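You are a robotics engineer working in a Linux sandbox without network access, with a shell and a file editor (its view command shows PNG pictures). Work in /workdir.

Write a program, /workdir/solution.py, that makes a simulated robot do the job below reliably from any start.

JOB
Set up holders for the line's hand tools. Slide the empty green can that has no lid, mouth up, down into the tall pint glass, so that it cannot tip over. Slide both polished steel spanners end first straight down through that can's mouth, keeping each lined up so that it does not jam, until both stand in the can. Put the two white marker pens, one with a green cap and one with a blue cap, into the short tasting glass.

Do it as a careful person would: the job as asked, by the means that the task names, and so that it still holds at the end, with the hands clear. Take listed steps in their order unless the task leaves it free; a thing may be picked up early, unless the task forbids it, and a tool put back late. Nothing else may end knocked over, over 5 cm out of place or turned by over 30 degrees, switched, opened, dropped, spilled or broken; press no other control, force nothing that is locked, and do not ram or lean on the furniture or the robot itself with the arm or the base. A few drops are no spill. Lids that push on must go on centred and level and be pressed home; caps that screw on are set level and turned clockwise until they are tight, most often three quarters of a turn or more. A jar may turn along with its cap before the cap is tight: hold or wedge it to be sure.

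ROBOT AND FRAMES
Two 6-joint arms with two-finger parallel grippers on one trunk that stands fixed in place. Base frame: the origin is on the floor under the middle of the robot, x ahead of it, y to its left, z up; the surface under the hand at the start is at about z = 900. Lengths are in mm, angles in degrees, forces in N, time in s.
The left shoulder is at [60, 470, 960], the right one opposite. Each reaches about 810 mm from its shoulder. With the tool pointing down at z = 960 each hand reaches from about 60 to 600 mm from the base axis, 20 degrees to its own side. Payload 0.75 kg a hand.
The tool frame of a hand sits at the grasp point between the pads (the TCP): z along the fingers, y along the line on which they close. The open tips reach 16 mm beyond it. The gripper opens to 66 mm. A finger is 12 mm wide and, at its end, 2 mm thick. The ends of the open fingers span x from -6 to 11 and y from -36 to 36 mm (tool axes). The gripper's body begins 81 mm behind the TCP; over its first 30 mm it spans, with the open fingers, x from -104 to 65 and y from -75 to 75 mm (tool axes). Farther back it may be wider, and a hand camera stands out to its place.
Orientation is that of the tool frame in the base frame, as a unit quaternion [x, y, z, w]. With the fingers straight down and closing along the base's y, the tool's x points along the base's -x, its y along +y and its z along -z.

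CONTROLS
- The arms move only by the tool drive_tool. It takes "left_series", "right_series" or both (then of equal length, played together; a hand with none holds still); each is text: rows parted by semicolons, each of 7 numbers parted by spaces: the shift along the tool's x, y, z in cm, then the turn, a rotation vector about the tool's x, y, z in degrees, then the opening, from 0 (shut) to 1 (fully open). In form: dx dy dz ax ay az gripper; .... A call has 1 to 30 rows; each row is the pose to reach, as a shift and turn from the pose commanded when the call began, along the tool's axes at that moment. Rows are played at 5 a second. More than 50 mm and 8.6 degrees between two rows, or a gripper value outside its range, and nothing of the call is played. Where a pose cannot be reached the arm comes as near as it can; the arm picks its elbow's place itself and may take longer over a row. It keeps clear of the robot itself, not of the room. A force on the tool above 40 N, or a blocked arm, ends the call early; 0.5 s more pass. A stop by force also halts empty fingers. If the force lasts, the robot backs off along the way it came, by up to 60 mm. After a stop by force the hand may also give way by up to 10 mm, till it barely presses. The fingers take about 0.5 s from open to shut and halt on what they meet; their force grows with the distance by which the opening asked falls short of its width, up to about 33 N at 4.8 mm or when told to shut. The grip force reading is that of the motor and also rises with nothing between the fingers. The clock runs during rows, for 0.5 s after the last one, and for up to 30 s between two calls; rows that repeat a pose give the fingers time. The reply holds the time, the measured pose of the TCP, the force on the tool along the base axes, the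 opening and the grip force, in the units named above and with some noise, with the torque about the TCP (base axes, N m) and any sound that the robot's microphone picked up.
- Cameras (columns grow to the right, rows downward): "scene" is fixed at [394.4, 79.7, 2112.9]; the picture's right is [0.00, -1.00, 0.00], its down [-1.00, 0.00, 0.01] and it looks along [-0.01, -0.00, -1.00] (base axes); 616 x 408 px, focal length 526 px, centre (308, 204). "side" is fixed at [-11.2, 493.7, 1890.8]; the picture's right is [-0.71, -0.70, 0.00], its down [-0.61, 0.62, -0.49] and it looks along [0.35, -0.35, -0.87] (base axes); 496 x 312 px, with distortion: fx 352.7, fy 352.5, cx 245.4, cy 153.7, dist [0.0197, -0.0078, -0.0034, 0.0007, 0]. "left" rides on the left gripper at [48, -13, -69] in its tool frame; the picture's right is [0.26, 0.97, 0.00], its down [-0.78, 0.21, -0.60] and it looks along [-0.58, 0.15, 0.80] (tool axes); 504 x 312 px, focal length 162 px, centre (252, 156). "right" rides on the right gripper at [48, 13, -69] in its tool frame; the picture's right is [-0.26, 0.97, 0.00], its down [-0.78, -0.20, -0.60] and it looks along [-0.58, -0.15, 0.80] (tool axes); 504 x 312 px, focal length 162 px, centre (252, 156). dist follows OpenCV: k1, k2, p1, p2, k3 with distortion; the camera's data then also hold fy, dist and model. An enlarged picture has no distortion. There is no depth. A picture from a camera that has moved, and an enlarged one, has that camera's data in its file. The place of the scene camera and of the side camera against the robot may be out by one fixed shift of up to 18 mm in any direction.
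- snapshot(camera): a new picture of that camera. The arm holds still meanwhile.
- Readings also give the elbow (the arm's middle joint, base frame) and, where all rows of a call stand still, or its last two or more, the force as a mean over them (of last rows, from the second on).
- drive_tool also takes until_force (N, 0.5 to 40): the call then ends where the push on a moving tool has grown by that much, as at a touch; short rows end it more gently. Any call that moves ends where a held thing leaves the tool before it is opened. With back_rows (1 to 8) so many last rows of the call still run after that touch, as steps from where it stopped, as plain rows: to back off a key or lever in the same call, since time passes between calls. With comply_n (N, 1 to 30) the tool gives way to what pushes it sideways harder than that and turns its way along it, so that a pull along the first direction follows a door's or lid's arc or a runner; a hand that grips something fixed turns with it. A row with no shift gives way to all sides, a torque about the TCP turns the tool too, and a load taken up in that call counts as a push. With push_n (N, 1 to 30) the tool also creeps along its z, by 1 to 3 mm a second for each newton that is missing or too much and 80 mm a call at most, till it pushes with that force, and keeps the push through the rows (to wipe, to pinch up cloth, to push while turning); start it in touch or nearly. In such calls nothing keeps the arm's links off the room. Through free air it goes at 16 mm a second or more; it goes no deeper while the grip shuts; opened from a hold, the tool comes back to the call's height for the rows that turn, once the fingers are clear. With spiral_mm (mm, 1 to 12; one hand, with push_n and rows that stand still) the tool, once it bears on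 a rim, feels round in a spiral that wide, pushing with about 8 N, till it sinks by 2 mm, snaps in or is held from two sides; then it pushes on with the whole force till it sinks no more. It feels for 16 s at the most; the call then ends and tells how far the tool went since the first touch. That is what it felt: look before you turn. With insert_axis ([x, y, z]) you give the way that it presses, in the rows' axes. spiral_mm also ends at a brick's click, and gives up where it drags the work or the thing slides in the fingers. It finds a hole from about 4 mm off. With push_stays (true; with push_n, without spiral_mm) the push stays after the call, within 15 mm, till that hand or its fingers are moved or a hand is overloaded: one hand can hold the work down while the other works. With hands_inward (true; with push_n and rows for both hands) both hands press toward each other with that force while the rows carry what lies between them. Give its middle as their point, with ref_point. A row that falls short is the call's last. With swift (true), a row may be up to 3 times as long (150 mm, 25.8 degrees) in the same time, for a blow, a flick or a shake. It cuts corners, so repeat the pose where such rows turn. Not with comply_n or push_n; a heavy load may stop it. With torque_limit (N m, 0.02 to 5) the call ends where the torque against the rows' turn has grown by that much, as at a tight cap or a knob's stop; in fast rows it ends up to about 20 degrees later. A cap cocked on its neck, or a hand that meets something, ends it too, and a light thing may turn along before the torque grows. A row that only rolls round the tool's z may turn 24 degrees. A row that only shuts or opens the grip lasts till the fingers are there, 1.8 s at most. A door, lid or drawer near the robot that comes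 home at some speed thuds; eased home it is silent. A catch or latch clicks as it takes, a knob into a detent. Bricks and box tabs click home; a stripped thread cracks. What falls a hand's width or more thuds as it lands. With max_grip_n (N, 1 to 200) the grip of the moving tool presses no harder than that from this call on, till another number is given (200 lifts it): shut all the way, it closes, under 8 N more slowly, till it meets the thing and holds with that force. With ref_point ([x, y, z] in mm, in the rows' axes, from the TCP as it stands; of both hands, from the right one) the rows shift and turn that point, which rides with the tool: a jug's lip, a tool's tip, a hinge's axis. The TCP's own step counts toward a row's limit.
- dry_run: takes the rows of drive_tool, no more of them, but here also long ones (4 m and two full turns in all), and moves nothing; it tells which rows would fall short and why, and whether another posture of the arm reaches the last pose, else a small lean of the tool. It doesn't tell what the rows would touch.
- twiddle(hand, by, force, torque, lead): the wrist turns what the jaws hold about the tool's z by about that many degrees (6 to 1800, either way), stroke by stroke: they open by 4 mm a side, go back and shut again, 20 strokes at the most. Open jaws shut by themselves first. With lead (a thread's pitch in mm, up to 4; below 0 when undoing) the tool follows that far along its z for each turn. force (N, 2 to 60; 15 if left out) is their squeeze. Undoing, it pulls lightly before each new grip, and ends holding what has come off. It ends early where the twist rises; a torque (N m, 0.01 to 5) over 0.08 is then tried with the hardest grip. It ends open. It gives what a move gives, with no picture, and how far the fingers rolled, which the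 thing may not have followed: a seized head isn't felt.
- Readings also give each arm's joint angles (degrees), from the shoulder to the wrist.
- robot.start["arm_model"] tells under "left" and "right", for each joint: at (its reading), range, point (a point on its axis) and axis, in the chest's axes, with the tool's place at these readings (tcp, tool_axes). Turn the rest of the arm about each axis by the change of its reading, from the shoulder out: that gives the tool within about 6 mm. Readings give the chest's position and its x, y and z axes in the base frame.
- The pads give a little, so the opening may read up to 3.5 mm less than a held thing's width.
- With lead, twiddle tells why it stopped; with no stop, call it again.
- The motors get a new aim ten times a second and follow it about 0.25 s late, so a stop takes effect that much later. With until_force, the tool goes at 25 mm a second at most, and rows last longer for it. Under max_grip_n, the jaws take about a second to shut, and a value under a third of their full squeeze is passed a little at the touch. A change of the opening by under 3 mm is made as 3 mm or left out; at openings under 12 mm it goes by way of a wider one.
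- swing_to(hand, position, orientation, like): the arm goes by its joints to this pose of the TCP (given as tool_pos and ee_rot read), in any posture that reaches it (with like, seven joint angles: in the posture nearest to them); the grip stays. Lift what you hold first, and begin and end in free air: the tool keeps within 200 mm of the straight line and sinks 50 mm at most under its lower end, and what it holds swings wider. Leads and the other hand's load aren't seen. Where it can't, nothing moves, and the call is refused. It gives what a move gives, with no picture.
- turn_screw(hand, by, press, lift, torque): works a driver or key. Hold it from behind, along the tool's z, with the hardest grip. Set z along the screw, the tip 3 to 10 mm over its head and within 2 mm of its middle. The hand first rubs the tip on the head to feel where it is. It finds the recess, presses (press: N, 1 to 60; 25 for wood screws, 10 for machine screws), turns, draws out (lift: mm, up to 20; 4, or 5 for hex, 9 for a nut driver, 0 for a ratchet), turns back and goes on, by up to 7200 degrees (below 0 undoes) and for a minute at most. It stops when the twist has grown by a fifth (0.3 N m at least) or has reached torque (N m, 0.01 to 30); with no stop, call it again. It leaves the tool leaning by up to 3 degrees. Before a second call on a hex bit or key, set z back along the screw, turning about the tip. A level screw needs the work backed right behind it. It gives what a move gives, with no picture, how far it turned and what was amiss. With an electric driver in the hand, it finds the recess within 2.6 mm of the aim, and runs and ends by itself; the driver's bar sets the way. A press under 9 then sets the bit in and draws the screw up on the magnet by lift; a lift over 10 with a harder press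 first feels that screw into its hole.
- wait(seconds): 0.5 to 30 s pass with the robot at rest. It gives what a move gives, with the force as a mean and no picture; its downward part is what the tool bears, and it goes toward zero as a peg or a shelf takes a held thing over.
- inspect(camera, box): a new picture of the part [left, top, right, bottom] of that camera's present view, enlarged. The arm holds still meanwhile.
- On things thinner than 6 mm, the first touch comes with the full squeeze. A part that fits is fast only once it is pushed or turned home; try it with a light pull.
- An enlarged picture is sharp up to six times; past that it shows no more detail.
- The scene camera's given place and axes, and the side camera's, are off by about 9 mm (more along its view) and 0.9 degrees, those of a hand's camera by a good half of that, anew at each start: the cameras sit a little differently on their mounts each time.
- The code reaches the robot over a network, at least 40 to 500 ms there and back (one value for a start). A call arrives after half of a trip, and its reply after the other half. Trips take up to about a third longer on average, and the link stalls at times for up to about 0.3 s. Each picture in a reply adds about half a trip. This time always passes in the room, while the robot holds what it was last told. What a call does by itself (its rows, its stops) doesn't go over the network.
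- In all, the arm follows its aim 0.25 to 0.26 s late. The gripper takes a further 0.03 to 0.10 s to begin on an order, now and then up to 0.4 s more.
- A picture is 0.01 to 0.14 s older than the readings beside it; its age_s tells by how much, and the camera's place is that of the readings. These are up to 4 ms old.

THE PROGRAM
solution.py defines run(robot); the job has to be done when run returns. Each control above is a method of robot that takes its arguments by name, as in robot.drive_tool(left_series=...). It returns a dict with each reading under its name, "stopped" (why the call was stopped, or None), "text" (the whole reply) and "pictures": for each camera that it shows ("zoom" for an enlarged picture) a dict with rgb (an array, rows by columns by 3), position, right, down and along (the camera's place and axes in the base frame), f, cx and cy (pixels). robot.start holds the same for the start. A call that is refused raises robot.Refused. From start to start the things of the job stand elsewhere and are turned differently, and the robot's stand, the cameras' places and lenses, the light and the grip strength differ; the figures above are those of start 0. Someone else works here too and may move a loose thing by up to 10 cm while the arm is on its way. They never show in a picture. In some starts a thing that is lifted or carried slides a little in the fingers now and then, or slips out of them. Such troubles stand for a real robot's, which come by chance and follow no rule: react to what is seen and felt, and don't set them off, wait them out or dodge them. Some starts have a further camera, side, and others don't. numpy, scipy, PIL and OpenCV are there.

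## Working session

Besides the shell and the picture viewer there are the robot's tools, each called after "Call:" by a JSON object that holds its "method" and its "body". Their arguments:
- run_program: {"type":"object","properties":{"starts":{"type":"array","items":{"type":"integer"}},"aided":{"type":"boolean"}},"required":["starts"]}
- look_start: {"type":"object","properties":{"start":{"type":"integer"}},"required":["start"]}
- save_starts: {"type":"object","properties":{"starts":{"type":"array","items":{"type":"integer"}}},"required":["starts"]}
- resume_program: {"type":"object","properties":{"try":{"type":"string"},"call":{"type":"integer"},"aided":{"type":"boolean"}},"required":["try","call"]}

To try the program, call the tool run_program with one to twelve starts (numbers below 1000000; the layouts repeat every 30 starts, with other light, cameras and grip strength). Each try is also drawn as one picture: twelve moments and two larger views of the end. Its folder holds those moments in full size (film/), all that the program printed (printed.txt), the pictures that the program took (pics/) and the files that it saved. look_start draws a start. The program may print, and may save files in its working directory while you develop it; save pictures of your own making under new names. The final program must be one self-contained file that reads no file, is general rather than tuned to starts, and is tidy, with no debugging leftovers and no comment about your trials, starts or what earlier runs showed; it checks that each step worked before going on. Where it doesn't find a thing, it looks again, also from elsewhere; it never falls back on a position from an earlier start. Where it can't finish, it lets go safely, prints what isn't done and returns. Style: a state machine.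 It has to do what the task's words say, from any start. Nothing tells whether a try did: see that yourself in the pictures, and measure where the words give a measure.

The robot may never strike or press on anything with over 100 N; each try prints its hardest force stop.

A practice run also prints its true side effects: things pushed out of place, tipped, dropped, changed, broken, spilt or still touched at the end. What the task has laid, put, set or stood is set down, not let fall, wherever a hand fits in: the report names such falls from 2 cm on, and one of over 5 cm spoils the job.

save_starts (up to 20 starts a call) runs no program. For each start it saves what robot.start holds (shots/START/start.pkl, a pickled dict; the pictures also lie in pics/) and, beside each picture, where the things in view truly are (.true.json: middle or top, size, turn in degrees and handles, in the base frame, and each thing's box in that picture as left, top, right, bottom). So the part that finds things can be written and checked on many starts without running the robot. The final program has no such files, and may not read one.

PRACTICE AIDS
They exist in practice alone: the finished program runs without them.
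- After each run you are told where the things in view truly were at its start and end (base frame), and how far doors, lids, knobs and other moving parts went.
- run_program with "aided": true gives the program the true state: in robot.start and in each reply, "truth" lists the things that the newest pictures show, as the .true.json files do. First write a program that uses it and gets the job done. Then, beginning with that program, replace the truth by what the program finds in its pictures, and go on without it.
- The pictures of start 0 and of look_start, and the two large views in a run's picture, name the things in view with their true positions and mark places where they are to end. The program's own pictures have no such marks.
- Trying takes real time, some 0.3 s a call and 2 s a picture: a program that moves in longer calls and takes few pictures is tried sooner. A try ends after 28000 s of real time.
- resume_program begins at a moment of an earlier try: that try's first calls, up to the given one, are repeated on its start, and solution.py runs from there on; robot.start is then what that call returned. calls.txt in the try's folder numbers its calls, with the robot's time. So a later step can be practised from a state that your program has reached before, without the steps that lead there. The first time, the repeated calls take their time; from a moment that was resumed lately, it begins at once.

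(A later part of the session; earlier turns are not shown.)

Call:
{"method": "run_program", "body": {"starts": [29,32,34,38,41,42,44,47,51,53,55,58], "aided": true}}

```text
start 29: the program ran to its end; ended at 847 s after 440 calls; force stops 0; side effects: none; picture: runs/031_start29/film.png
truly, at the start (base frame, mm): open can middle [441.0, 55.0, 977.0], turned -162.0 degrees; sample glass middle [642.0, 182.0, 975.0], turned 139.0 degrees; spanner middle [483.0, 239.0, 904.0], turned -108.0 degrees; rail spanner middle [304.0, 208.0, 904.0], turned 39.0 degrees; marker pen middle [473.0, -89.0, 909.0], turned 69.0 degrees; tasting glass middle [572.0, -92.0, 946.0], turned 85.0 degrees; marker pen middle [309.0, -180.0, 909.0], turned 130.0 degrees; can tab middle [535.0, -619.0, 1054.0], turned to -0.0 degrees (shut 0.0, open 85.0); pilsner can middle [524.0, -620.0, 978.0], turned -85.0 degrees; green start button middle [600.0, -443.0, 967.0], slid to -0.0 (shut 0.0, open 5.0); red stop button middle [600.0, -517.0, 967.0], slid to -0.0 (shut 0.0, open 5.0); can tab middle [608.0, -652.0, 1099.0], turned to -0.0 degrees (shut 0.0, open 85.0); dark ale can middle [612.0, -661.0, 1023.0], turned 28.0 degrees; dark ale can middle [524.0, -740.0, 978.0], turned -50.0 degrees; emergency stop middle [665.0, -524.0, 985.0], slid to 0.0 (shut 0.0, open 7.0); speed dial middle [663.0, -446.0, 971.0], turned to 0.0 degrees (shut -60.0, open 60.0)
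truly, at the end (base frame, mm): open can middle [642.0, 181.0, 1024.0], turned -113.0 degrees; sample glass middle [642.0, 182.0, 975.0], turned 139.0 degrees; spanner middle [652.0, 174.0, 1037.0], turned 141.0 degrees; rail spanner middle [637.0, 175.0, 1036.0], turned 128.0 degrees; marker pen middle [562.0, -84.0, 979.0], turned 20.0 degrees; tasting glass middle [572.0, -92.0, 946.0], turned 85.0 degrees; marker pen middle [588.0, -109.0, 979.0], turned 129.0 degrees; can tab middle [535.0, -619.0, 1054.0], turned to -0.0 degrees (shut 0.0, open 85.0); pilsner can middle [524.0, -620.0, 978.0], turned -85.0 degrees; green start button middle [600.0, -443.0, 967.0], slid to -0.0 (shut 0.0, open 5.0); red stop button middle [600.0, -517.0, 967.0], slid to -0.0 (shut 0.0, open 5.0); can tab middle [608.0, -652.0, 1099.0], turned to -0.0 degrees (shut 0.0, open 85.0); dark ale can middle [612.0, -661.0, 1023.0], turned 28.0 degrees; dark ale can middle [524.0, -740.0, 978.0], turned -50.0 degrees; emergency stop middle [665.0, -524.0, 985.0], slid to 0.0 (shut 0.0, open 7.0); speed dial middle [663.0, -446.0, 971.0], turned to 0.0 degrees (shut -60.0, open 60.0)
truly, parts that move: can tab turns from 0 (shut) to 85 (open) degrees: -0 at the start, -0 to -0 on the way, -0 at the end; green start button slides from 0 (shut) to 5 (open) mm: -0 at the start, -0 to -0 on the way, -0 at the end; red stop button slides from 0 (shut) to 5 (open) mm: -0 at the start, -0 to -0 on the way, -0 at the end; can tab turns from 0 (shut) to 85 (open) degrees: -0 at the start, -0 to -0 on the way, -0 at the end; emergency stop slides from 0 (shut) to 7 (open) mm: 0 at the start, 0 to 0 on the way, 0 at the end; speed dial turns from -60 (shut) to 60 (open) degrees: 0 at the start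, 0 to 0 on the way, 0 at the end; can tab turns from 0 (shut) to 85 (open) degrees: -0 at the start, -0 to -0 on the way, -0 at the end
approach: the spanner is no longer where it was
done
clock 841 real 827

start 32: the program ran to its end; ended at 447 s after 256 calls; force stops 0; side effects: spanner is still touched; picture: runs/031_start32/film.png
truly, at the start (base frame, mm): open can middle [452.0, 96.0, 977.0], turned 178.0 degrees; sample glass middle [519.0, 225.0, 975.0], turned 3.0 degrees; spanner middle [496.0, 324.0, 904.0], turned 164.0 degrees; rail spanner middle [300.0, 269.0, 904.0], turned -63.0 degrees; marker pen middle [443.0, -80.0, 909.0], turned -171.0 degrees; tasting glass middle [621.0, 7.0, 946.0], turned -117.0 degrees; marker pen middle [319.0, 27.0, 909.0], turned 157.0 degrees; can tab middle [535.0, -569.0, 1054.0], turned to -0.0 degrees (shut 0.0, open 85.0); pilsner can middle [524.0, -570.0, 978.0], turned -85.0 degrees; can tab middle [608.0, -602.0, 1099.0], turned to -0.0 degrees (shut 0.0, open 85.0); red stop button middle [600.0, -467.0, 967.0], slid to -0.0 (shut 0.0, open 5.0); dark ale can middle [524.0, -690.0, 978.0], turned -50.0 degrees; green start button middle [600.0, -393.0, 967.0], slid to -0.0 (shut 0.0, open 5.0); dark ale can middle [612.0, -611.0, 1023.0], turned 28.0 degrees; dark ale can middle [612.0, -678.0, 1023.0], turned -3.0 degrees; emergency stop middle [665.0, -474.0, 985.0], slid to 0.0 (shut 0.0, open 7.0)
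truly, at the end (base frame, mm): open can middle [520.0, 224.0, 1024.0], turned 161.0 degrees; sample glass middle [519.0, 225.0, 975.0], turned 3.0 degrees; spanner middle [275.0, 461.0, 1081.0], turned 12.0 degrees; rail spanner middle [527.0, 215.0, 1037.0], turned 155.0 degrees; marker pen middle [443.0, -80.0, 909.0], turned -171.0 degrees; tasting glass middle [621.0, 7.0, 946.0], turned -117.0 degrees; marker pen middle [319.0, 27.0, 909.0], turned 157.0 degrees; can tab middle [535.0, -569.0, 1054.0], turned to -0.0 degrees (shut 0.0, open 85.0); pilsner can middle [524.0, -570.0, 978.0], turned -85.0 degrees; can tab middle [608.0, -602.0, 1099.0], turned to -0.0 degrees (shut 0.0, open 85.0); red stop button middle [600.0, -467.0, 967.0], slid to -0.0 (shut 0.0, open 5.0); dark ale can middle [524.0, -690.0, 978.0], turned -50.0 degrees; green start button middle [600.0, -393.0, 967.0], slid to -0.0 (shut 0.0, open 5.0); dark ale can middle [612.0, -611.0, 1023.0], turned 28.0 degrees; dark ale can middle [612.0, -678.0, 1023.0], turned -3.0 degrees; emergency stop middle [665.0, -474.0, 985.0], slid to 0.0 (shut 0.0, open 7.0)
truly, parts that move: can tab turns from 0 (shut) to 85 (open) degrees: -0 at the start, -0 to -0 on the way, -0 at the end; can tab turns from 0 (shut) to 85 (open) degrees: -0 at the start, -0 to -0 on the way, -0 at the end; red stop button slides from 0 (shut) to 5 (open) mm: -0 at the start, -0 to -0 on the way, -0 at the end; green start button slides from 0 (shut) to 5 (open) mm: -0 at the start, -0 to -0 on the way, -0 at the end; emergency stop slides from 0 (shut) to 7 (open) mm: 0 at the start, 0 to 0 on the way, 0 at the end; speed dial turns from -60 (shut) to 60 (open) degrees: 0 at the start, 0 to 0 on the way, 0 at the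 end; can tab turns from 0 (shut) to 85 (open) degrees: -0 at the start, -0 to -0 on the way, -0 at the end; can tab turns from 0 (shut) to 85 (open) degrees: -0 at the start, -0 to -0 on the way, -0 at the end
spanner: it takes another way in
carry: held like this, the spanner cannot be got into the can
set_down: no clear route for the left arm
set_down: no clear route for the left arm
set_down: no clear route for the left arm
set_down: no clear route for the left arm
set_down: no clear route for the left arm
finish: no clear route for the left arm
not done: 1 spanner(s) not in the can; 2 pen(s) not in the tasting glass
clock 447 real 503

start 34: the program ran to its end; ended at 817 s after 467 calls; force stops 0; side effects: none; picture: runs/031_start34/film.png
truly, at the start (base frame, mm): open can middle [521.0, 97.0, 977.0], turned -166.0 degrees; sample glass middle [672.0, 116.0, 975.0], turned 153.0 degrees; spanner middle [504.0, 340.0, 904.0], turned -40.0 degrees; rail spanner middle [344.0, 194.0, 904.0], turned 109.0 degrees; marker pen middle [525.0, -234.0, 909.0], turned -19.0 degrees; tasting glass middle [599.0, -72.0, 946.0], turned 124.0 degrees; marker pen middle [411.0, 16.0, 909.0], turned 85.0 degrees; can tab middle [585.0, -669.0, 1054.0], turned to -0.0 degrees (shut 0.0, open 85.0); pilsner can middle [574.0, -670.0, 978.0], turned -85.0 degrees; green start button middle [650.0, -493.0, 967.0], slid to -0.0 (shut 0.0, open 5.0); red stop button middle [650.0, -567.0, 967.0], slid to -0.0 (shut 0.0, open 5.0); batch card middle [650.0, -360.0, 901.0], turned 0.0 degrees
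truly, at the end (base frame, mm): open can middle [671.0, 114.0, 1024.0], turned -129.0 degrees; sample glass middle [672.0, 116.0, 975.0], turned 153.0 degrees; spanner middle [676.0, 105.0, 1037.0], turned 131.0 degrees; rail spanner middle [662.0, 107.0, 1036.0], turned 124.0 degrees; marker pen middle [616.0, -87.0, 979.0], turned 141.0 degrees; tasting glass middle [600.0, -72.0, 946.0], turned 125.0 degrees; marker pen middle [584.0, -58.0, 980.0], turned 18.0 degrees; can tab middle [585.0, -669.0, 1054.0], turned to -0.0 degrees (shut 0.0, open 85.0); pilsner can middle [574.0, -670.0, 978.0], turned -85.0 degrees; green start button middle [650.0, -493.0, 967.0], slid to -0.0 (shut 0.0, open 5.0); red stop button middle [650.0, -567.0, 967.0], slid to -0.0 (shut 0.0, open 5.0)
truly, parts that move: can tab turns from 0 (shut) to 85 (open) degrees: -0 at the start, -0 to -0 on the way, -0 at the end; green start button slides from 0 (shut) to 5 (open) mm: -0 at the start, -0 to -0 on the way, -0 at the end; red stop button slides from 0 (shut) to 5 (open) mm: -0 at the start, -0 to -0 on the way, -0 at the end; speed dial turns from -60 (shut) to 60 (open) degrees: 0 at the start, 0 to 0 on the way, 0 at the end; emergency stop slides from 0 (shut) to 7 (open) mm: 0 at the start, 0 to 0 on the way, 0 at the end
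grasp: the left arm was stopped: stopped in row 5 (left hand): the held thing left the tool; the commanded pose is now the measured one
done
clock 813 real 821

start 38: the program ran to its end; ended at 1075 s after 640 calls; force stops 0; side effects: none; picture: runs/031_start38/film.png
truly, at the start (base frame, mm): open can middle [574.0, -15.0, 977.0], turned -97.0 degrees; sample glass middle [680.0, 195.0, 975.0], turned -117.0 degrees; spanner middle [546.0, 85.0, 904.0], turned 17.0 degrees; rail spanner middle [447.0, 212.0, 904.0], turned 143.0 degrees; marker pen middle [582.0, -209.0, 909.0], turned -83.0 degrees; tasting glass middle [732.0, -170.0, 946.0], turned -81.0 degrees; marker pen middle [485.0, -235.0, 909.0], turned 140.0 degrees; can tab middle [635.0, -719.0, 1054.0], turned to -0.0 degrees (shut 0.0, open 85.0); pilsner can middle [624.0, -720.0, 978.0], turned -85.0 degrees; green start button middle [700.0, -543.0, 967.0], slid to -0.0 (shut 0.0, open 5.0)
truly, at the end (base frame, mm): open can middle [680.0, 192.0, 1023.0], turned -81.0 degrees; sample glass middle [680.0, 195.0, 975.0], turned -117.0 degrees; spanner middle [676.0, 183.0, 1035.0], turned 131.0 degrees; rail spanner middle [690.0, 187.0, 1036.0], turned 158.0 degrees; marker pen middle [724.0, -165.0, 979.0], turned 26.0 degrees; tasting glass middle [732.0, -170.0, 946.0], turned -81.0 degrees; marker pen middle [746.0, -189.0, 980.0], turned 123.0 degrees; can tab middle [635.0, -719.0, 1054.0], turned to -0.0 degrees (shut 0.0, open 85.0); pilsner can middle [624.0, -720.0, 978.0], turned -85.0 degrees
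truly, parts that move: can tab turns from 0 (shut) to 85 (open) degrees: -0 at the start, -0 to -0 on the way, -0 at the end; green start button slides from 0 (shut) to 5 (open) mm: -0 at the start, -0 to -0 on the way, -0 at the end; speed dial turns from -60 (shut) to 60 (open) degrees: 0 at the start, 0 to 0 on the way, 0 at the end; red stop button slides from 0 (shut) to 5 (open) mm: -0 at the start, -0 to -0 on the way, -0 at the end; emergency stop slides from 0 (shut) to 7 (open) mm: 0 at the start, 0 to 0 on the way, 0 at the end
spanner: it takes another way in
carry: held like this, the spanner cannot be got into the can
spanner: it takes another way in
carry: held like this, the spanner cannot be got into the can
spanner: it takes another way in
carry: held like this, the spanner cannot be got into the can
grasp: the fingers shut to 0 mm, which is no good grip on the spanner
spanner: it takes another way in
done
clock 1072 real 1085

start 41: the program ran to its end; ended at 864 s after 528 calls; force stops 0; side effects: none; picture: runs/031_start41/film.png
truly, at the start (base frame, mm): open can middle [422.0, -10.0, 977.0], turned 38.0 degrees; sample glass middle [542.0, 105.0, 975.0], turned 169.0 degrees; spanner middle [441.0, 342.0, 904.0], turned -100.0 degrees; rail spanner middle [341.0, 324.0, 904.0], turned 122.0 degrees; marker pen middle [382.0, -230.0, 909.0], turned 49.0 degrees; tasting glass middle [566.0, -57.0, 946.0], turned -149.0 degrees; marker pen middle [372.0, -122.0, 909.0], turned -4.0 degrees; can tab middle [535.0, -619.0, 1054.0], turned to -0.0 degrees (shut 0.0, open 85.0); pilsner can middle [524.0, -620.0, 978.0], turned -85.0 degrees; green start button middle [600.0, -443.0, 967.0], slid to -0.0 (shut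 0.0, open 5.0); red stop button middle [600.0, -517.0, 967.0], slid to -0.0 (shut 0.0, open 5.0); dark ale can middle [612.0, -661.0, 1023.0], turned 28.0 degrees; dark ale can middle [524.0, -740.0, 978.0], turned -50.0 degrees; emergency stop middle [665.0, -524.0, 985.0], slid to 0.0 (shut 0.0, open 7.0); speed dial middle [663.0, -446.0, 971.0], turned to 0.0 degrees (shut -60.0, open 60.0); batch card middle [600.0, -310.0, 901.0], turned 0.0 degrees
truly, at the end (base frame, mm): open can middle [542.0, 105.0, 1024.0], turned 56.0 degrees; sample glass middle [542.0, 105.0, 975.0], turned 169.0 degrees; spanner middle [547.0, 97.0, 1037.0], turned 128.0 degrees; rail spanner middle [341.0, 324.0, 904.0], turned 122.0 degrees; marker pen middle [584.0, -76.0, 979.0], turned -53.0 degrees; tasting glass middle [566.0, -57.0, 946.0], turned -149.0 degrees; marker pen middle [372.0, -122.0, 909.0], turned -4.0 degrees; can tab middle [535.0, -619.0, 1054.0], turned to -0.0 degrees (shut 0.0, open 85.0); pilsner can middle [524.0, -620.0, 978.0], turned -85.0 degrees; green start button middle [600.0, -443.0, 967.0], slid to -0.0 (shut 0.0, open 5.0); red stop button middle [600.0, -517.0, 967.0], slid to -0.0 (shut 0.0, open 5.0); dark ale can middle [612.0, -661.0, 1023.0], turned 28.0 degrees; dark ale can middle [524.0, -740.0, 978.0], turned -50.0 degrees; emergency stop middle [665.0, -524.0, 985.0], slid to 0.0 (shut 0.0, open 7.0); speed dial middle [663.0, -446.0, 971.0], turned to 0.0 degrees (shut -60.0, open 60.0); batch card middle [600.0, -310.0, 901.0], turned 0.0 degrees
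truly, parts that move: can tab turns from 0 (shut) to 85 (open) degrees: -0 at the start, -0 to -0 on the way, -0 at the end; green start button slides from 0 (shut) to 5 (open) mm: -0 at the start, -0 to -0 on the way, -0 at the end; red stop button slides from 0 (shut) to 5 (open) mm: -0 at the start, -0 to -0 on the way, -0 at the end; emergency stop slides from 0 (shut) to 7 (open) mm: 0 at the start, 0 to 0 on the way, 0 at the end; speed dial turns from -60 (shut) to 60 (open) degrees: 0 at the start, 0 to 0 on the way, 0 at the end; can tab turns from 0 (shut) to 85 (open) degrees: -0 at the start, -0 to -0 on the way, -0 at the end; can tab turns from 0 (shut) to 85 (open) degrees: -0 at the start, -0 to -0 on the way, -0 at the end
spanner: it met something on its way down
spanner: it is not seen in its holder
approach: the spanner is no longer where it was
approach: the spanner is no longer where it was
approach: the spanner is no longer where it was
approach: the spanner is no longer where it was
approach: the spanner is no longer where it was
approach: the spanner is no longer where it was
approach: the spanner is no longer where it was
not done: 2 spanner(s) not in the can; 1 pen(s) not in the tasting glass
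clock 864 real 895

start 42: the program ran to its end; ended at 807 s after 453 calls; force stops 0; side effects: none; picture: runs/031_start42/film.png
truly, at the start (base frame, mm): open can middle [484.0, 158.0, 977.0], turned -82.0 degrees; sample glass middle [560.0, 259.0, 975.0], turned -82.0 degrees; spanner middle [468.0, 324.0, 904.0], turned -98.0 degrees; rail spanner middle [305.0, 266.0, 904.0], turned -63.0 degrees; marker pen middle [443.0, -120.0, 909.0], turned -1.0 degrees; tasting glass middle [517.0, 46.0, 946.0], turned -159.0 degrees; marker pen middle [305.0, 28.0, 909.0], turned -130.0 degrees; can tab middle [535.0, -519.0, 1054.0], turned to -0.0 degrees (shut 0.0, open 85.0); can tab middle [520.0, -630.0, 1054.0], turned to -0.0 degrees (shut 0.0, open 85.0); pilsner can middle [524.0, -520.0, 978.0], turned -85.0 degrees; can tab middle [608.0, -552.0, 1099.0], turned to -0.0 degrees (shut 0.0, open 85.0); dark ale can middle [524.0, -640.0, 978.0], turned -50.0 degrees; can tab middle [601.0, -628.0, 1099.0], turned to -0.0 degrees (shut 0.0, open 85.0); dark ale can middle [612.0, -561.0, 1023.0], turned 28.0 degrees; red stop button middle [600.0, -417.0, 967.0], slid to -0.0 (shut 0.0, open 5.0); dark ale can middle [612.0, -628.0, 1023.0], turned -3.0 degrees
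truly, at the end (base frame, mm): open can middle [561.0, 260.0, 1023.0], turned -92.0 degrees; sample glass middle [560.0, 259.0, 975.0], turned -82.0 degrees; spanner middle [560.0, 259.0, 1036.0], turned 153.0 degrees; rail spanner middle [569.0, 254.0, 1036.0], turned 147.0 degrees; marker pen middle [508.0, 55.0, 980.0], turned -10.0 degrees; tasting glass middle [517.0, 46.0, 946.0], turned -159.0 degrees; marker pen middle [540.0, 33.0, 979.0], turned -28.0 degrees; can tab middle [535.0, -519.0, 1054.0], turned to -0.0 degrees (shut 0.0, open 85.0); can tab middle [520.0, -630.0, 1054.0], turned to -0.0 degrees (shut 0.0, open 85.0); pilsner can middle [524.0, -520.0, 978.0], turned -85.0 degrees; can tab middle [608.0, -552.0, 1099.0], turned to -0.0 degrees (shut 0.0, open 85.0); dark ale can middle [524.0, -640.0, 978.0], turned -50.0 degrees; can tab middle [601.0, -628.0, 1099.0], turned to -0.0 degrees (shut 0.0, open 85.0); dark ale can middle [612.0, -561.0, 1023.0], turned 28.0 degrees; red stop button middle [600.0, -417.0, 967.0], slid to -0.0 (shut 0.0, open 5.0); dark ale can middle [612.0, -628.0, 1023.0], turned -3.0 degrees
truly, parts that move: can tab turns from 0 (shut) to 85 (open) degrees: -0 at the start, -0 to -0 on the way, -0 at the end; can tab turns from 0 (shut) to 85 (open) degrees: -0 at the start, -0 to -0 on the way, -0 at the end; can tab turns from 0 (shut) to 85 (open) degrees: -0 at the start, -0 to -0 on the way, -0 at the end; can tab turns from 0 (shut) to 85 (open) degrees: -0 at the start, -0 to -0 on the way, -0 at the end; red stop button slides from 0 (shut) to 5 (open) mm: -0 at the start, -0 to -0 on the way, -0 at the end; green start button slides from 0 (shut) to 5 (open) mm: -0 at the start, -0 to -0 on the way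, -0 at the end; speed dial turns from -60 (shut) to 60 (open) degrees: 0 at the start, 0 to 0 on the way, 0 at the end; emergency stop slides from 0 (shut) to 7 (open) mm: 0 at the start, 0 to 0 on the way, 0 at the end
done
clock 802 real 806

start 44: the program ran to its end; ended at 830 s after 432 calls; force stops 0; side effects: none; picture: runs/031_start44/film.png
truly, at the start (base frame, mm): open can middle [549.0, 150.0, 977.0], turned -90.0 degrees; sample glass middle [623.0, 267.0, 975.0], turned -147.0 degrees; spanner middle [449.0, 311.0, 904.0], turned 59.0 degrees; rail spanner middle [307.0, 230.0, 904.0], turned 128.0 degrees; marker pen middle [486.0, -124.0, 909.0], turned -62.0 degrees; tasting glass middle [647.0, -47.0, 946.0], turned -23.0 degrees; marker pen middle [441.0, 121.0, 909.0], turned 73.0 degrees; can tab middle [535.0, -519.0, 1054.0], turned to -0.0 degrees (shut 0.0, open 85.0); pilsner can middle [524.0, -520.0, 978.0], turned -85.0 degrees; can tab middle [608.0, -552.0, 1099.0], turned to -0.0 degrees (shut 0.0, open 85.0); dark ale can middle [524.0, -640.0, 978.0], turned -50.0 degrees; dark ale can middle [612.0, -561.0, 1023.0], turned 28.0 degrees; red stop button middle [600.0, -417.0, 967.0], slid to -0.0 (shut 0.0, open 5.0); dark ale can middle [612.0, -628.0, 1023.0], turned -3.0 degrees; green start button middle [600.0, -343.0, 967.0], slid to -0.0 (shut 0.0, open 5.0); can tab middle [673.0, -571.0, 1099.0], turned to -0.0 degrees (shut 0.0, open 85.0)
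truly, at the end (base frame, mm): open can middle [622.0, 267.0, 1024.0], turned -80.0 degrees; sample glass middle [623.0, 267.0, 975.0], turned -147.0 degrees; spanner middle [631.0, 260.0, 1037.0], turned 155.0 degrees; rail spanner middle [606.0, 269.0, 1037.0], turned 63.0 degrees; marker pen middle [664.0, -66.0, 979.0], turned -53.0 degrees; tasting glass middle [647.0, -47.0, 946.0], turned -23.0 degrees; marker pen middle [635.0, -43.0, 980.0], turned -61.0 degrees; can tab middle [535.0, -519.0, 1054.0], turned to -0.0 degrees (shut 0.0, open 85.0); pilsner can middle [524.0, -520.0, 978.0], turned -85.0 degrees; can tab middle [608.0, -552.0, 1099.0], turned to -0.0 degrees (shut 0.0, open 85.0); dark ale can middle [524.0, -640.0, 978.0], turned -50.0 degrees; can tab middle [601.0, -628.0, 1099.0], turned to -0.0 degrees (shut 0.0, open 85.0); dark ale can middle [612.0, -561.0, 1023.0], turned 28.0 degrees; red stop button middle [600.0, -417.0, 967.0], slid to -0.0 (shut 0.0, open 5.0); dark ale can middle [612.0, -628.0, 1023.0], turned -3.0 degrees; green start button middle [600.0, -343.0, 967.0], slid to -0.0 (shut 0.0, open 5.0)
truly, parts that move: can tab turns from 0 (shut) to 85 (open) degrees: -0 at the start, -0 to -0 on the way, -0 at the end; can tab turns from 0 (shut) to 85 (open) degrees: -0 at the start, -0 to -0 on the way, -0 at the end; red stop button slides from 0 (shut) to 5 (open) mm: -0 at the start, -0 to -0 on the way, -0 at the end; green start button slides from 0 (shut) to 5 (open) mm: -0 at the start, -0 to -0 on the way, -0 at the end; can tab turns from 0 (shut) to 85 (open) degrees: -0 at the start, -0 to -0 on the way, -0 at the end; speed dial turns from -60 (shut) to 60 (open) degrees: 0 at the start, 0 to 0 on the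 way, 0 at the end; emergency stop slides from 0 (shut) to 7 (open) mm: 0 at the start, 0 to 0 on the way, 0 at the end; can tab turns from 0 (shut) to 85 (open) degrees: -0 at the start, -0 to -0 on the way, -0 at the end
done
clock 824 real 821

start 47: the program ran to its end; ended at 751 s after 429 calls; force stops 0; side effects: none; picture: runs/031_start47/film.png
truly, at the start (base frame, mm): open can middle [458.0, 86.0, 977.0], turned -51.0 degrees; sample glass middle [701.0, 153.0, 975.0], turned -93.0 degrees; spanner middle [505.0, 346.0, 904.0], turned -86.0 degrees; rail spanner middle [411.0, 311.0, 904.0], turned -113.0 degrees; marker pen middle [438.0, -209.0, 909.0], turned 130.0 degrees; tasting glass middle [657.0, -151.0, 946.0], turned -168.0 degrees; marker pen middle [412.0, -48.0, 909.0], turned -178.0 degrees; can tab middle [635.0, -619.0, 1054.0], turned to -0.0 degrees (shut 0.0, open 85.0); pilsner can middle [624.0, -620.0, 978.0], turned -85.0 degrees; green start button middle [700.0, -443.0, 967.0], slid to -0.0 (shut 0.0, open 5.0); red stop button middle [700.0, -517.0, 967.0], slid to -0.0 (shut 0.0, open 5.0)
truly, at the end (base frame, mm): open can middle [699.0, 153.0, 1024.0], turned -39.0 degrees; sample glass middle [701.0, 153.0, 975.0], turned -93.0 degrees; spanner middle [692.0, 148.0, 1036.0], turned 106.0 degrees; rail spanner middle [704.0, 143.0, 1037.0], turned 122.0 degrees; marker pen middle [665.0, -173.0, 979.0], turned 106.0 degrees; tasting glass middle [657.0, -151.0, 946.0], turned -168.0 degrees; marker pen middle [647.0, -145.0, 980.0], turned 42.0 degrees; can tab middle [635.0, -619.0, 1054.0], turned to -0.0 degrees (shut 0.0, open 85.0); pilsner can middle [624.0, -620.0, 978.0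], turned -85.0 degrees; green start button middle [700.0, -443.0, 967.0], slid to -0.0 (shut 0.0, open 5.0); red stop button middle [700.0, -517.0, 967.0], slid to -0.0 (shut 0.0, open 5.0)
truly, parts that move: can tab turns from 0 (shut) to 85 (open) degrees: -0 at the start, -0 to -0 on the way, -0 at the end; green start button slides from 0 (shut) to 5 (open) mm: -0 at the start, -0 to -0 on the way, -0 at the end; red stop button slides from 0 (shut) to 5 (open) mm: -0 at the start, -0 to -0 on the way, -0 at the end; speed dial turns from -60 (shut) to 60 (open) degrees: 0 at the start, 0 to 0 on the way, 0 at the end; emergency stop slides from 0 (shut) to 7 (open) mm: 0 at the start, 0 to 0 on the way, 0 at the end
done
clock 749 real 780

start 51: the program ran to its end; ended at 675 s after 449 calls; force stops 0; side effects: none; picture: runs/031_start51/film.png
truly, at the start (base frame, mm): open can middle [539.0, 0.0, 977.0], turned -90.0 degrees; sample glass middle [649.0, 92.0, 975.0], turned -128.0 degrees; spanner middle [475.0, 183.0, 904.0], turned 80.0 degrees; rail spanner middle [372.0, 148.0, 904.0], turned 107.0 degrees; marker pen middle [480.0, -180.0, 909.0], turned -110.0 degrees; tasting glass middle [646.0, -269.0, 946.0], turned 71.0 degrees; marker pen middle [409.0, -86.0, 909.0], turned -76.0 degrees; pilsner can middle [524.0, -670.0, 978.0], turned -85.0 degrees; green start button middle [600.0, -493.0, 967.0], slid to -0.0 (shut 0.0, open 5.0); red stop button middle [600.0, -567.0, 967.0], slid to -0.0 (shut 0.0, open 5.0); can tab middle [520.0, -780.0, 1054.0], turned to -0.0 degrees (shut 0.0, open 85.0); speed dial middle [663.0, -496.0, 971.0], turned to 0.0 degrees (shut -60.0, open 60.0); batch card middle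 [600.0, -360.0, 901.0], turned 0.0 degrees; emergency stop middle [665.0, -574.0, 985.0], slid to 0.0 (shut 0.0, open 7.0); dark ale can middle [612.0, -711.0, 1023.0], turned 28.0 degrees; dark ale can middle [524.0, -790.0, 978.0], turned -50.0 degrees
truly, at the end (base frame, mm): open can middle [648.0, 91.0, 1024.0], turned -55.0 degrees; sample glass middle [650.0, 94.0, 975.0], turned -128.0 degrees; spanner middle [632.0, 94.0, 1037.0], turned -126.0 degrees; rail spanner middle [654.0, 83.0, 1037.0], turned 128.0 degrees; marker pen middle [640.0, -257.0, 980.0], turned 16.0 degrees; tasting glass middle [646.0, -269.0, 946.0], turned 71.0 degrees; marker pen middle [658.0, -291.0, 979.0], turned -63.0 degrees; pilsner can middle [524.0, -670.0, 978.0], turned -85.0 degrees; green start button middle [600.0, -493.0, 967.0], slid to -0.0 (shut 0.0, open 5.0); red stop button middle [600.0, -567.0, 967.0], slid to -0.0 (shut 0.0, open 5.0); can tab middle [520.0, -780.0, 1054.0], turned to -0.0 degrees (shut 0.0, open 85.0); speed dial middle [663.0, -496.0, 971.0], turned to 0.0 degrees (shut -60.0, open 60.0); batch card middle [600.0, -360.0, 901.0], turned 0.0 degrees; emergency stop middle [665.0, -574.0, 985.0], slid to 0.0 (shut 0.0, open 7.0); dark ale can middle [612.0, -711.0, 1023.0], turned 28.0 degrees; dark ale can middle [524.0, -790.0, 978.0], turned -50.0 degrees
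truly, parts that move: green start button slides from 0 (shut) to 5 (open) mm: -0 at the start, -0 to -0 on the way, -0 at the end; red stop button slides from 0 (shut) to 5 (open) mm: -0 at the start, -0 to -0 on the way, -0 at the end; can tab turns from 0 (shut) to 85 (open) degrees: -0 at the start, -0 to -0 on the way, -0 at the end; speed dial turns from -60 (shut) to 60 (open) degrees: 0 at the start, 0 to 0 on the way, 0 at the end; emergency stop slides from 0 (shut) to 7 (open) mm: 0 at the start, 0 to 0 on the way, 0 at the end
done
clock 674 real 720

start 53: the program ran to its end; ended at 704 s after 422 calls; force stops 0; side effects: none; picture: runs/031_start53/film.png
truly, at the start (base frame, mm): open can middle [479.0, -15.0, 977.0], turned -43.0 degrees; sample glass middle [611.0, 223.0, 975.0], turned 120.0 degrees; spanner middle [393.0, 283.0, 904.0], turned -77.0 degrees; rail spanner middle [280.0, 314.0, 904.0], turned -72.0 degrees; marker pen middle [390.0, -129.0, 909.0], turned -99.0 degrees; tasting glass middle [533.0, -144.0, 946.0], turned 170.0 degrees; marker pen middle [310.0, 30.0, 909.0], turned 1.0 degrees; can tab middle [535.0, -569.0, 1054.0], turned to -0.0 degrees (shut 0.0, open 85.0); pilsner can middle [524.0, -570.0, 978.0], turned -85.0 degrees; can tab middle [608.0, -602.0, 1099.0], turned to -0.0 degrees (shut 0.0, open 85.0); red stop button middle [600.0, -467.0, 967.0], slid to -0.0 (shut 0.0, open 5.0); green start button middle [600.0, -393.0, 967.0], slid to -0.0 (shut 0.0, open 5.0); dark ale can middle [524.0, -690.0, 978.0], turned -50.0 degrees; dark ale can middle [612.0, -611.0, 1023.0], turned 28.0 degrees; can tab middle [601.0, -678.0, 1099.0], turned to -0.0 degrees (shut 0.0,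 open 85.0); dark ale can middle [612.0, -678.0, 1023.0], turned -3.0 degrees
truly, at the end (base frame, mm): open can middle [609.0, 223.0, 1024.0], turned 8.0 degrees; sample glass middle [611.0, 223.0, 975.0], turned 120.0 degrees; spanner middle [617.0, 217.0, 1037.0], turned 136.0 degrees; rail spanner middle [600.0, 219.0, 1036.0], turned 101.0 degrees; marker pen middle [552.0, -162.0, 979.0], turned -44.0 degrees; tasting glass middle [533.0, -144.0, 946.0], turned 170.0 degrees; marker pen middle [523.0, -136.0, 980.0], turned 56.0 degrees; can tab middle [535.0, -569.0, 1054.0], turned to -0.0 degrees (shut 0.0, open 85.0); pilsner can middle [524.0, -570.0, 978.0], turned -85.0 degrees; can tab middle [608.0, -602.0, 1099.0], turned to -0.0 degrees (shut 0.0, open 85.0); red stop button middle [600.0, -467.0, 967.0], slid to -0.0 (shut 0.0, open 5.0); green start button middle [600.0, -393.0, 967.0], slid to -0.0 (shut 0.0, open 5.0); dark ale can middle [524.0, -690.0, 978.0], turned -50.0 degrees; dark ale can middle [612.0, -611.0, 1023.0], turned 28.0 degrees; can tab middle [601.0, -678.0, 1099.0], turned to -0.0 degrees (shut 0.0, open 85.0); dark ale can middle [612.0, -678.0, 1023.0], turned -3.0 degrees
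truly, parts that move: can tab turns from 0 (shut) to 85 (open) degrees: -0 at the start, -0 to -0 on the way, -0 at the end; can tab turns from 0 (shut) to 85 (open) degrees: -0 at the start, -0 to -0 on the way, -0 at the end; red stop button slides from 0 (shut) to 5 (open) mm: -0 at the start, -0 to -0 on the way, -0 at the end; green start button slides from 0 (shut) to 5 (open) mm: -0 at the start, -0 to -0 on the way, -0 at the end; can tab turns from 0 (shut) to 85 (open) degrees: -0 at the start, -0 to -0 on the way, -0 at the end; speed dial turns from -60 (shut) to 60 (open) degrees: 0 at the start, 0 to 0 on the way, 0 at the end; emergency stop slides from 0 (shut) to 7 (open) mm: 0 at the start, 0 to 0 on the way, 0 at the end; can tab turns from 0 (shut) to 85 (open) degrees: -0 at the start, -0 to -0 on the way, -0 at the end
done
clock 702 real 743

start 55: the program ran to its end; ended at 663 s after 439 calls; force stops 0; side effects: none; picture: runs/031_start55/film.png
truly, at the start (base frame, mm): open can middle [464.0, -76.0, 977.0], turned 40.0 degrees; sample glass middle [587.0, 57.0, 975.0], turned 27.0 degrees; spanner middle [475.0, 84.0, 904.0], turned -102.0 degrees; rail spanner middle [357.0, 106.0, 904.0], turned -121.0 degrees; marker pen middle [378.0, -265.0, 909.0], turned -89.0 degrees; tasting glass middle [630.0, -166.0, 946.0], turned -59.0 degrees; marker pen middle [482.0, -264.0, 909.0], turned -21.0 degrees; green start button middle [600.0, -543.0, 967.0], slid to -0.0 (shut 0.0, open 5.0); pilsner can middle [524.0, -720.0, 978.0], turned -85.0 degrees; red stop button middle [600.0, -617.0, 967.0], slid to -0.0 (shut 0.0, open 5.0); batch card middle [600.0, -410.0, 901.0], turned 0.0 degrees; speed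 dial middle [663.0, -546.0, 971.0], turned to 0.0 degrees (shut -60.0, open 60.0); emergency stop middle [665.0, -624.0, 985.0], slid to 0.0 (shut 0.0, open 7.0); can tab middle [520.0, -830.0, 1054.0], turned to -0.0 degrees (shut 0.0, open 85.0); dark ale can middle [612.0, -761.0, 1023.0], turned 28.0 degrees
truly, at the end (base frame, mm): open can middle [586.0, 59.0, 1024.0], turned 67.0 degrees; sample glass middle [587.0, 57.0, 975.0], turned 27.0 degrees; spanner middle [570.0, 69.0, 1037.0], turned -86.0 degrees; rail spanner middle [589.0, 50.0, 1037.0], turned 102.0 degrees; marker pen middle [621.0, -153.0, 980.0], turned -6.0 degrees; tasting glass middle [630.0, -166.0, 946.0], turned -59.0 degrees; marker pen middle [645.0, -184.0, 980.0], turned 129.0 degrees; green start button middle [600.0, -543.0, 967.0], slid to -0.0 (shut 0.0, open 5.0); pilsner can middle [524.0, -720.0, 978.0], turned -85.0 degrees; red stop button middle [600.0, -617.0, 967.0], slid to -0.0 (shut 0.0, open 5.0); batch card middle [600.0, -410.0, 901.0], turned 0.0 degrees; speed dial middle [663.0, -546.0, 971.0], turned to 0.0 degrees (shut -60.0, open 60.0); emergency stop middle [665.0, -624.0, 985.0], slid to 0.0 (shut 0.0, open 7.0); can tab middle [520.0, -830.0, 1054.0], turned to -0.0 degrees (shut 0.0, open 85.0); dark ale can middle [612.0, -761.0, 1023.0], turned 28.0 degrees
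truly, parts that move: green start button slides from 0 (shut) to 5 (open) mm: -0 at the start, -0 to -0 on the way, -0 at the end; red stop button slides from 0 (shut) to 5 (open) mm: -0 at the start, -0 to -0 on the way, -0 at the end; speed dial turns from -60 (shut) to 60 (open) degrees: 0 at the start, 0 to 0 on the way, 0 at the end; emergency stop slides from 0 (shut) to 7 (open) mm: 0 at the start, 0 to 0 on the way, 0 at the end; can tab turns from 0 (shut) to 85 (open) degrees: -0 at the start, -0 to -0 on the way, -0 at the end
done
clock 661 real 710

start 58: the program ran to its end; ended at 710 s after 438 calls; force stops 0; side effects: none; picture: runs/031_start58/film.png
truly, at the start (base frame, mm): open can middle [467.0, -35.0, 977.0], turned -157.0 degrees; sample glass middle [571.0, 1.0, 975.0], turned 179.0 degrees; spanner middle [488.0, 177.0, 904.0], turned 164.0 degrees; rail spanner middle [329.0, 52.0, 904.0], turned 37.0 degrees; marker pen middle [440.0, -366.0, 909.0], turned 28.0 degrees; tasting glass middle [638.0, -114.0, 946.0], turned -133.0 degrees; marker pen middle [297.0, -341.0, 909.0], turned -24.0 degrees; green start button middle [600.0, -543.0, 967.0], slid to -0.0 (shut 0.0, open 5.0); pilsner can middle [524.0, -720.0, 978.0], turned -85.0 degrees; red stop button middle [600.0, -617.0, 967.0], slid to -0.0 (shut 0.0, open 5.0); batch card middle [600.0, -410.0, 901.0], turned 0.0 degrees; speed dial middle [663.0, -546.0, 971.0], turned to 0.0 degrees (shut -60.0, open 60.0); emergency stop middle [665.0, -624.0, 985.0], slid to 0.0 (shut 0.0, open 7.0); dark ale can middle [612.0, -761.0, 1023.0], turned 28.0 degrees
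truly, at the end (base frame, mm): open can middle [571.0, 3.0, 1024.0], turned -143.0 degrees; sample glass middle [572.0, 2.0, 975.0], turned 179.0 degrees; spanner middle [560.0, 11.0, 1037.0], turned -150.0 degrees; rail spanner middle [578.0, -2.0, 1037.0], turned 167.0 degrees; marker pen middle [654.0, -134.0, 979.0], turned -53.0 degrees; tasting glass middle [638.0, -114.0, 946.0], turned -133.0 degrees; marker pen middle [628.0, -105.0, 980.0], turned 22.0 degrees; green start button middle [600.0, -543.0, 967.0], slid to -0.0 (shut 0.0, open 5.0); pilsner can middle [524.0, -720.0, 978.0], turned -85.0 degrees; red stop button middle [600.0, -617.0, 967.0], slid to -0.0 (shut 0.0, open 5.0); batch card middle [600.0, -410.0, 901.0], turned 0.0 degrees; speed dial middle [663.0, -546.0, 971.0], turned to 0.0 degrees (shut -60.0, open 60.0); emergency stop middle [665.0, -624.0, 985.0], slid to 0.0 (shut 0.0, open 7.0)
truly, parts that move: green start button slides from 0 (shut) to 5 (open) mm: -0 at the start, -0 to -0 on the way, -0 at the end; red stop button slides from 0 (shut) to 5 (open) mm: -0 at the start, -0 to -0 on the way, -0 at the end; speed dial turns from -60 (shut) to 60 (open) degrees: 0 at the start, 0 to 0 on the way, 0 at the end; emergency stop slides from 0 (shut) to 7 (open) mm: 0 at the start, 0 to 0 on the way, 0 at the end; can tab turns from 0 (shut) to 85 (open) degrees: -0 at the start, -0 to -0 on the way, -0 at the end
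done
clock 707 real 724
```

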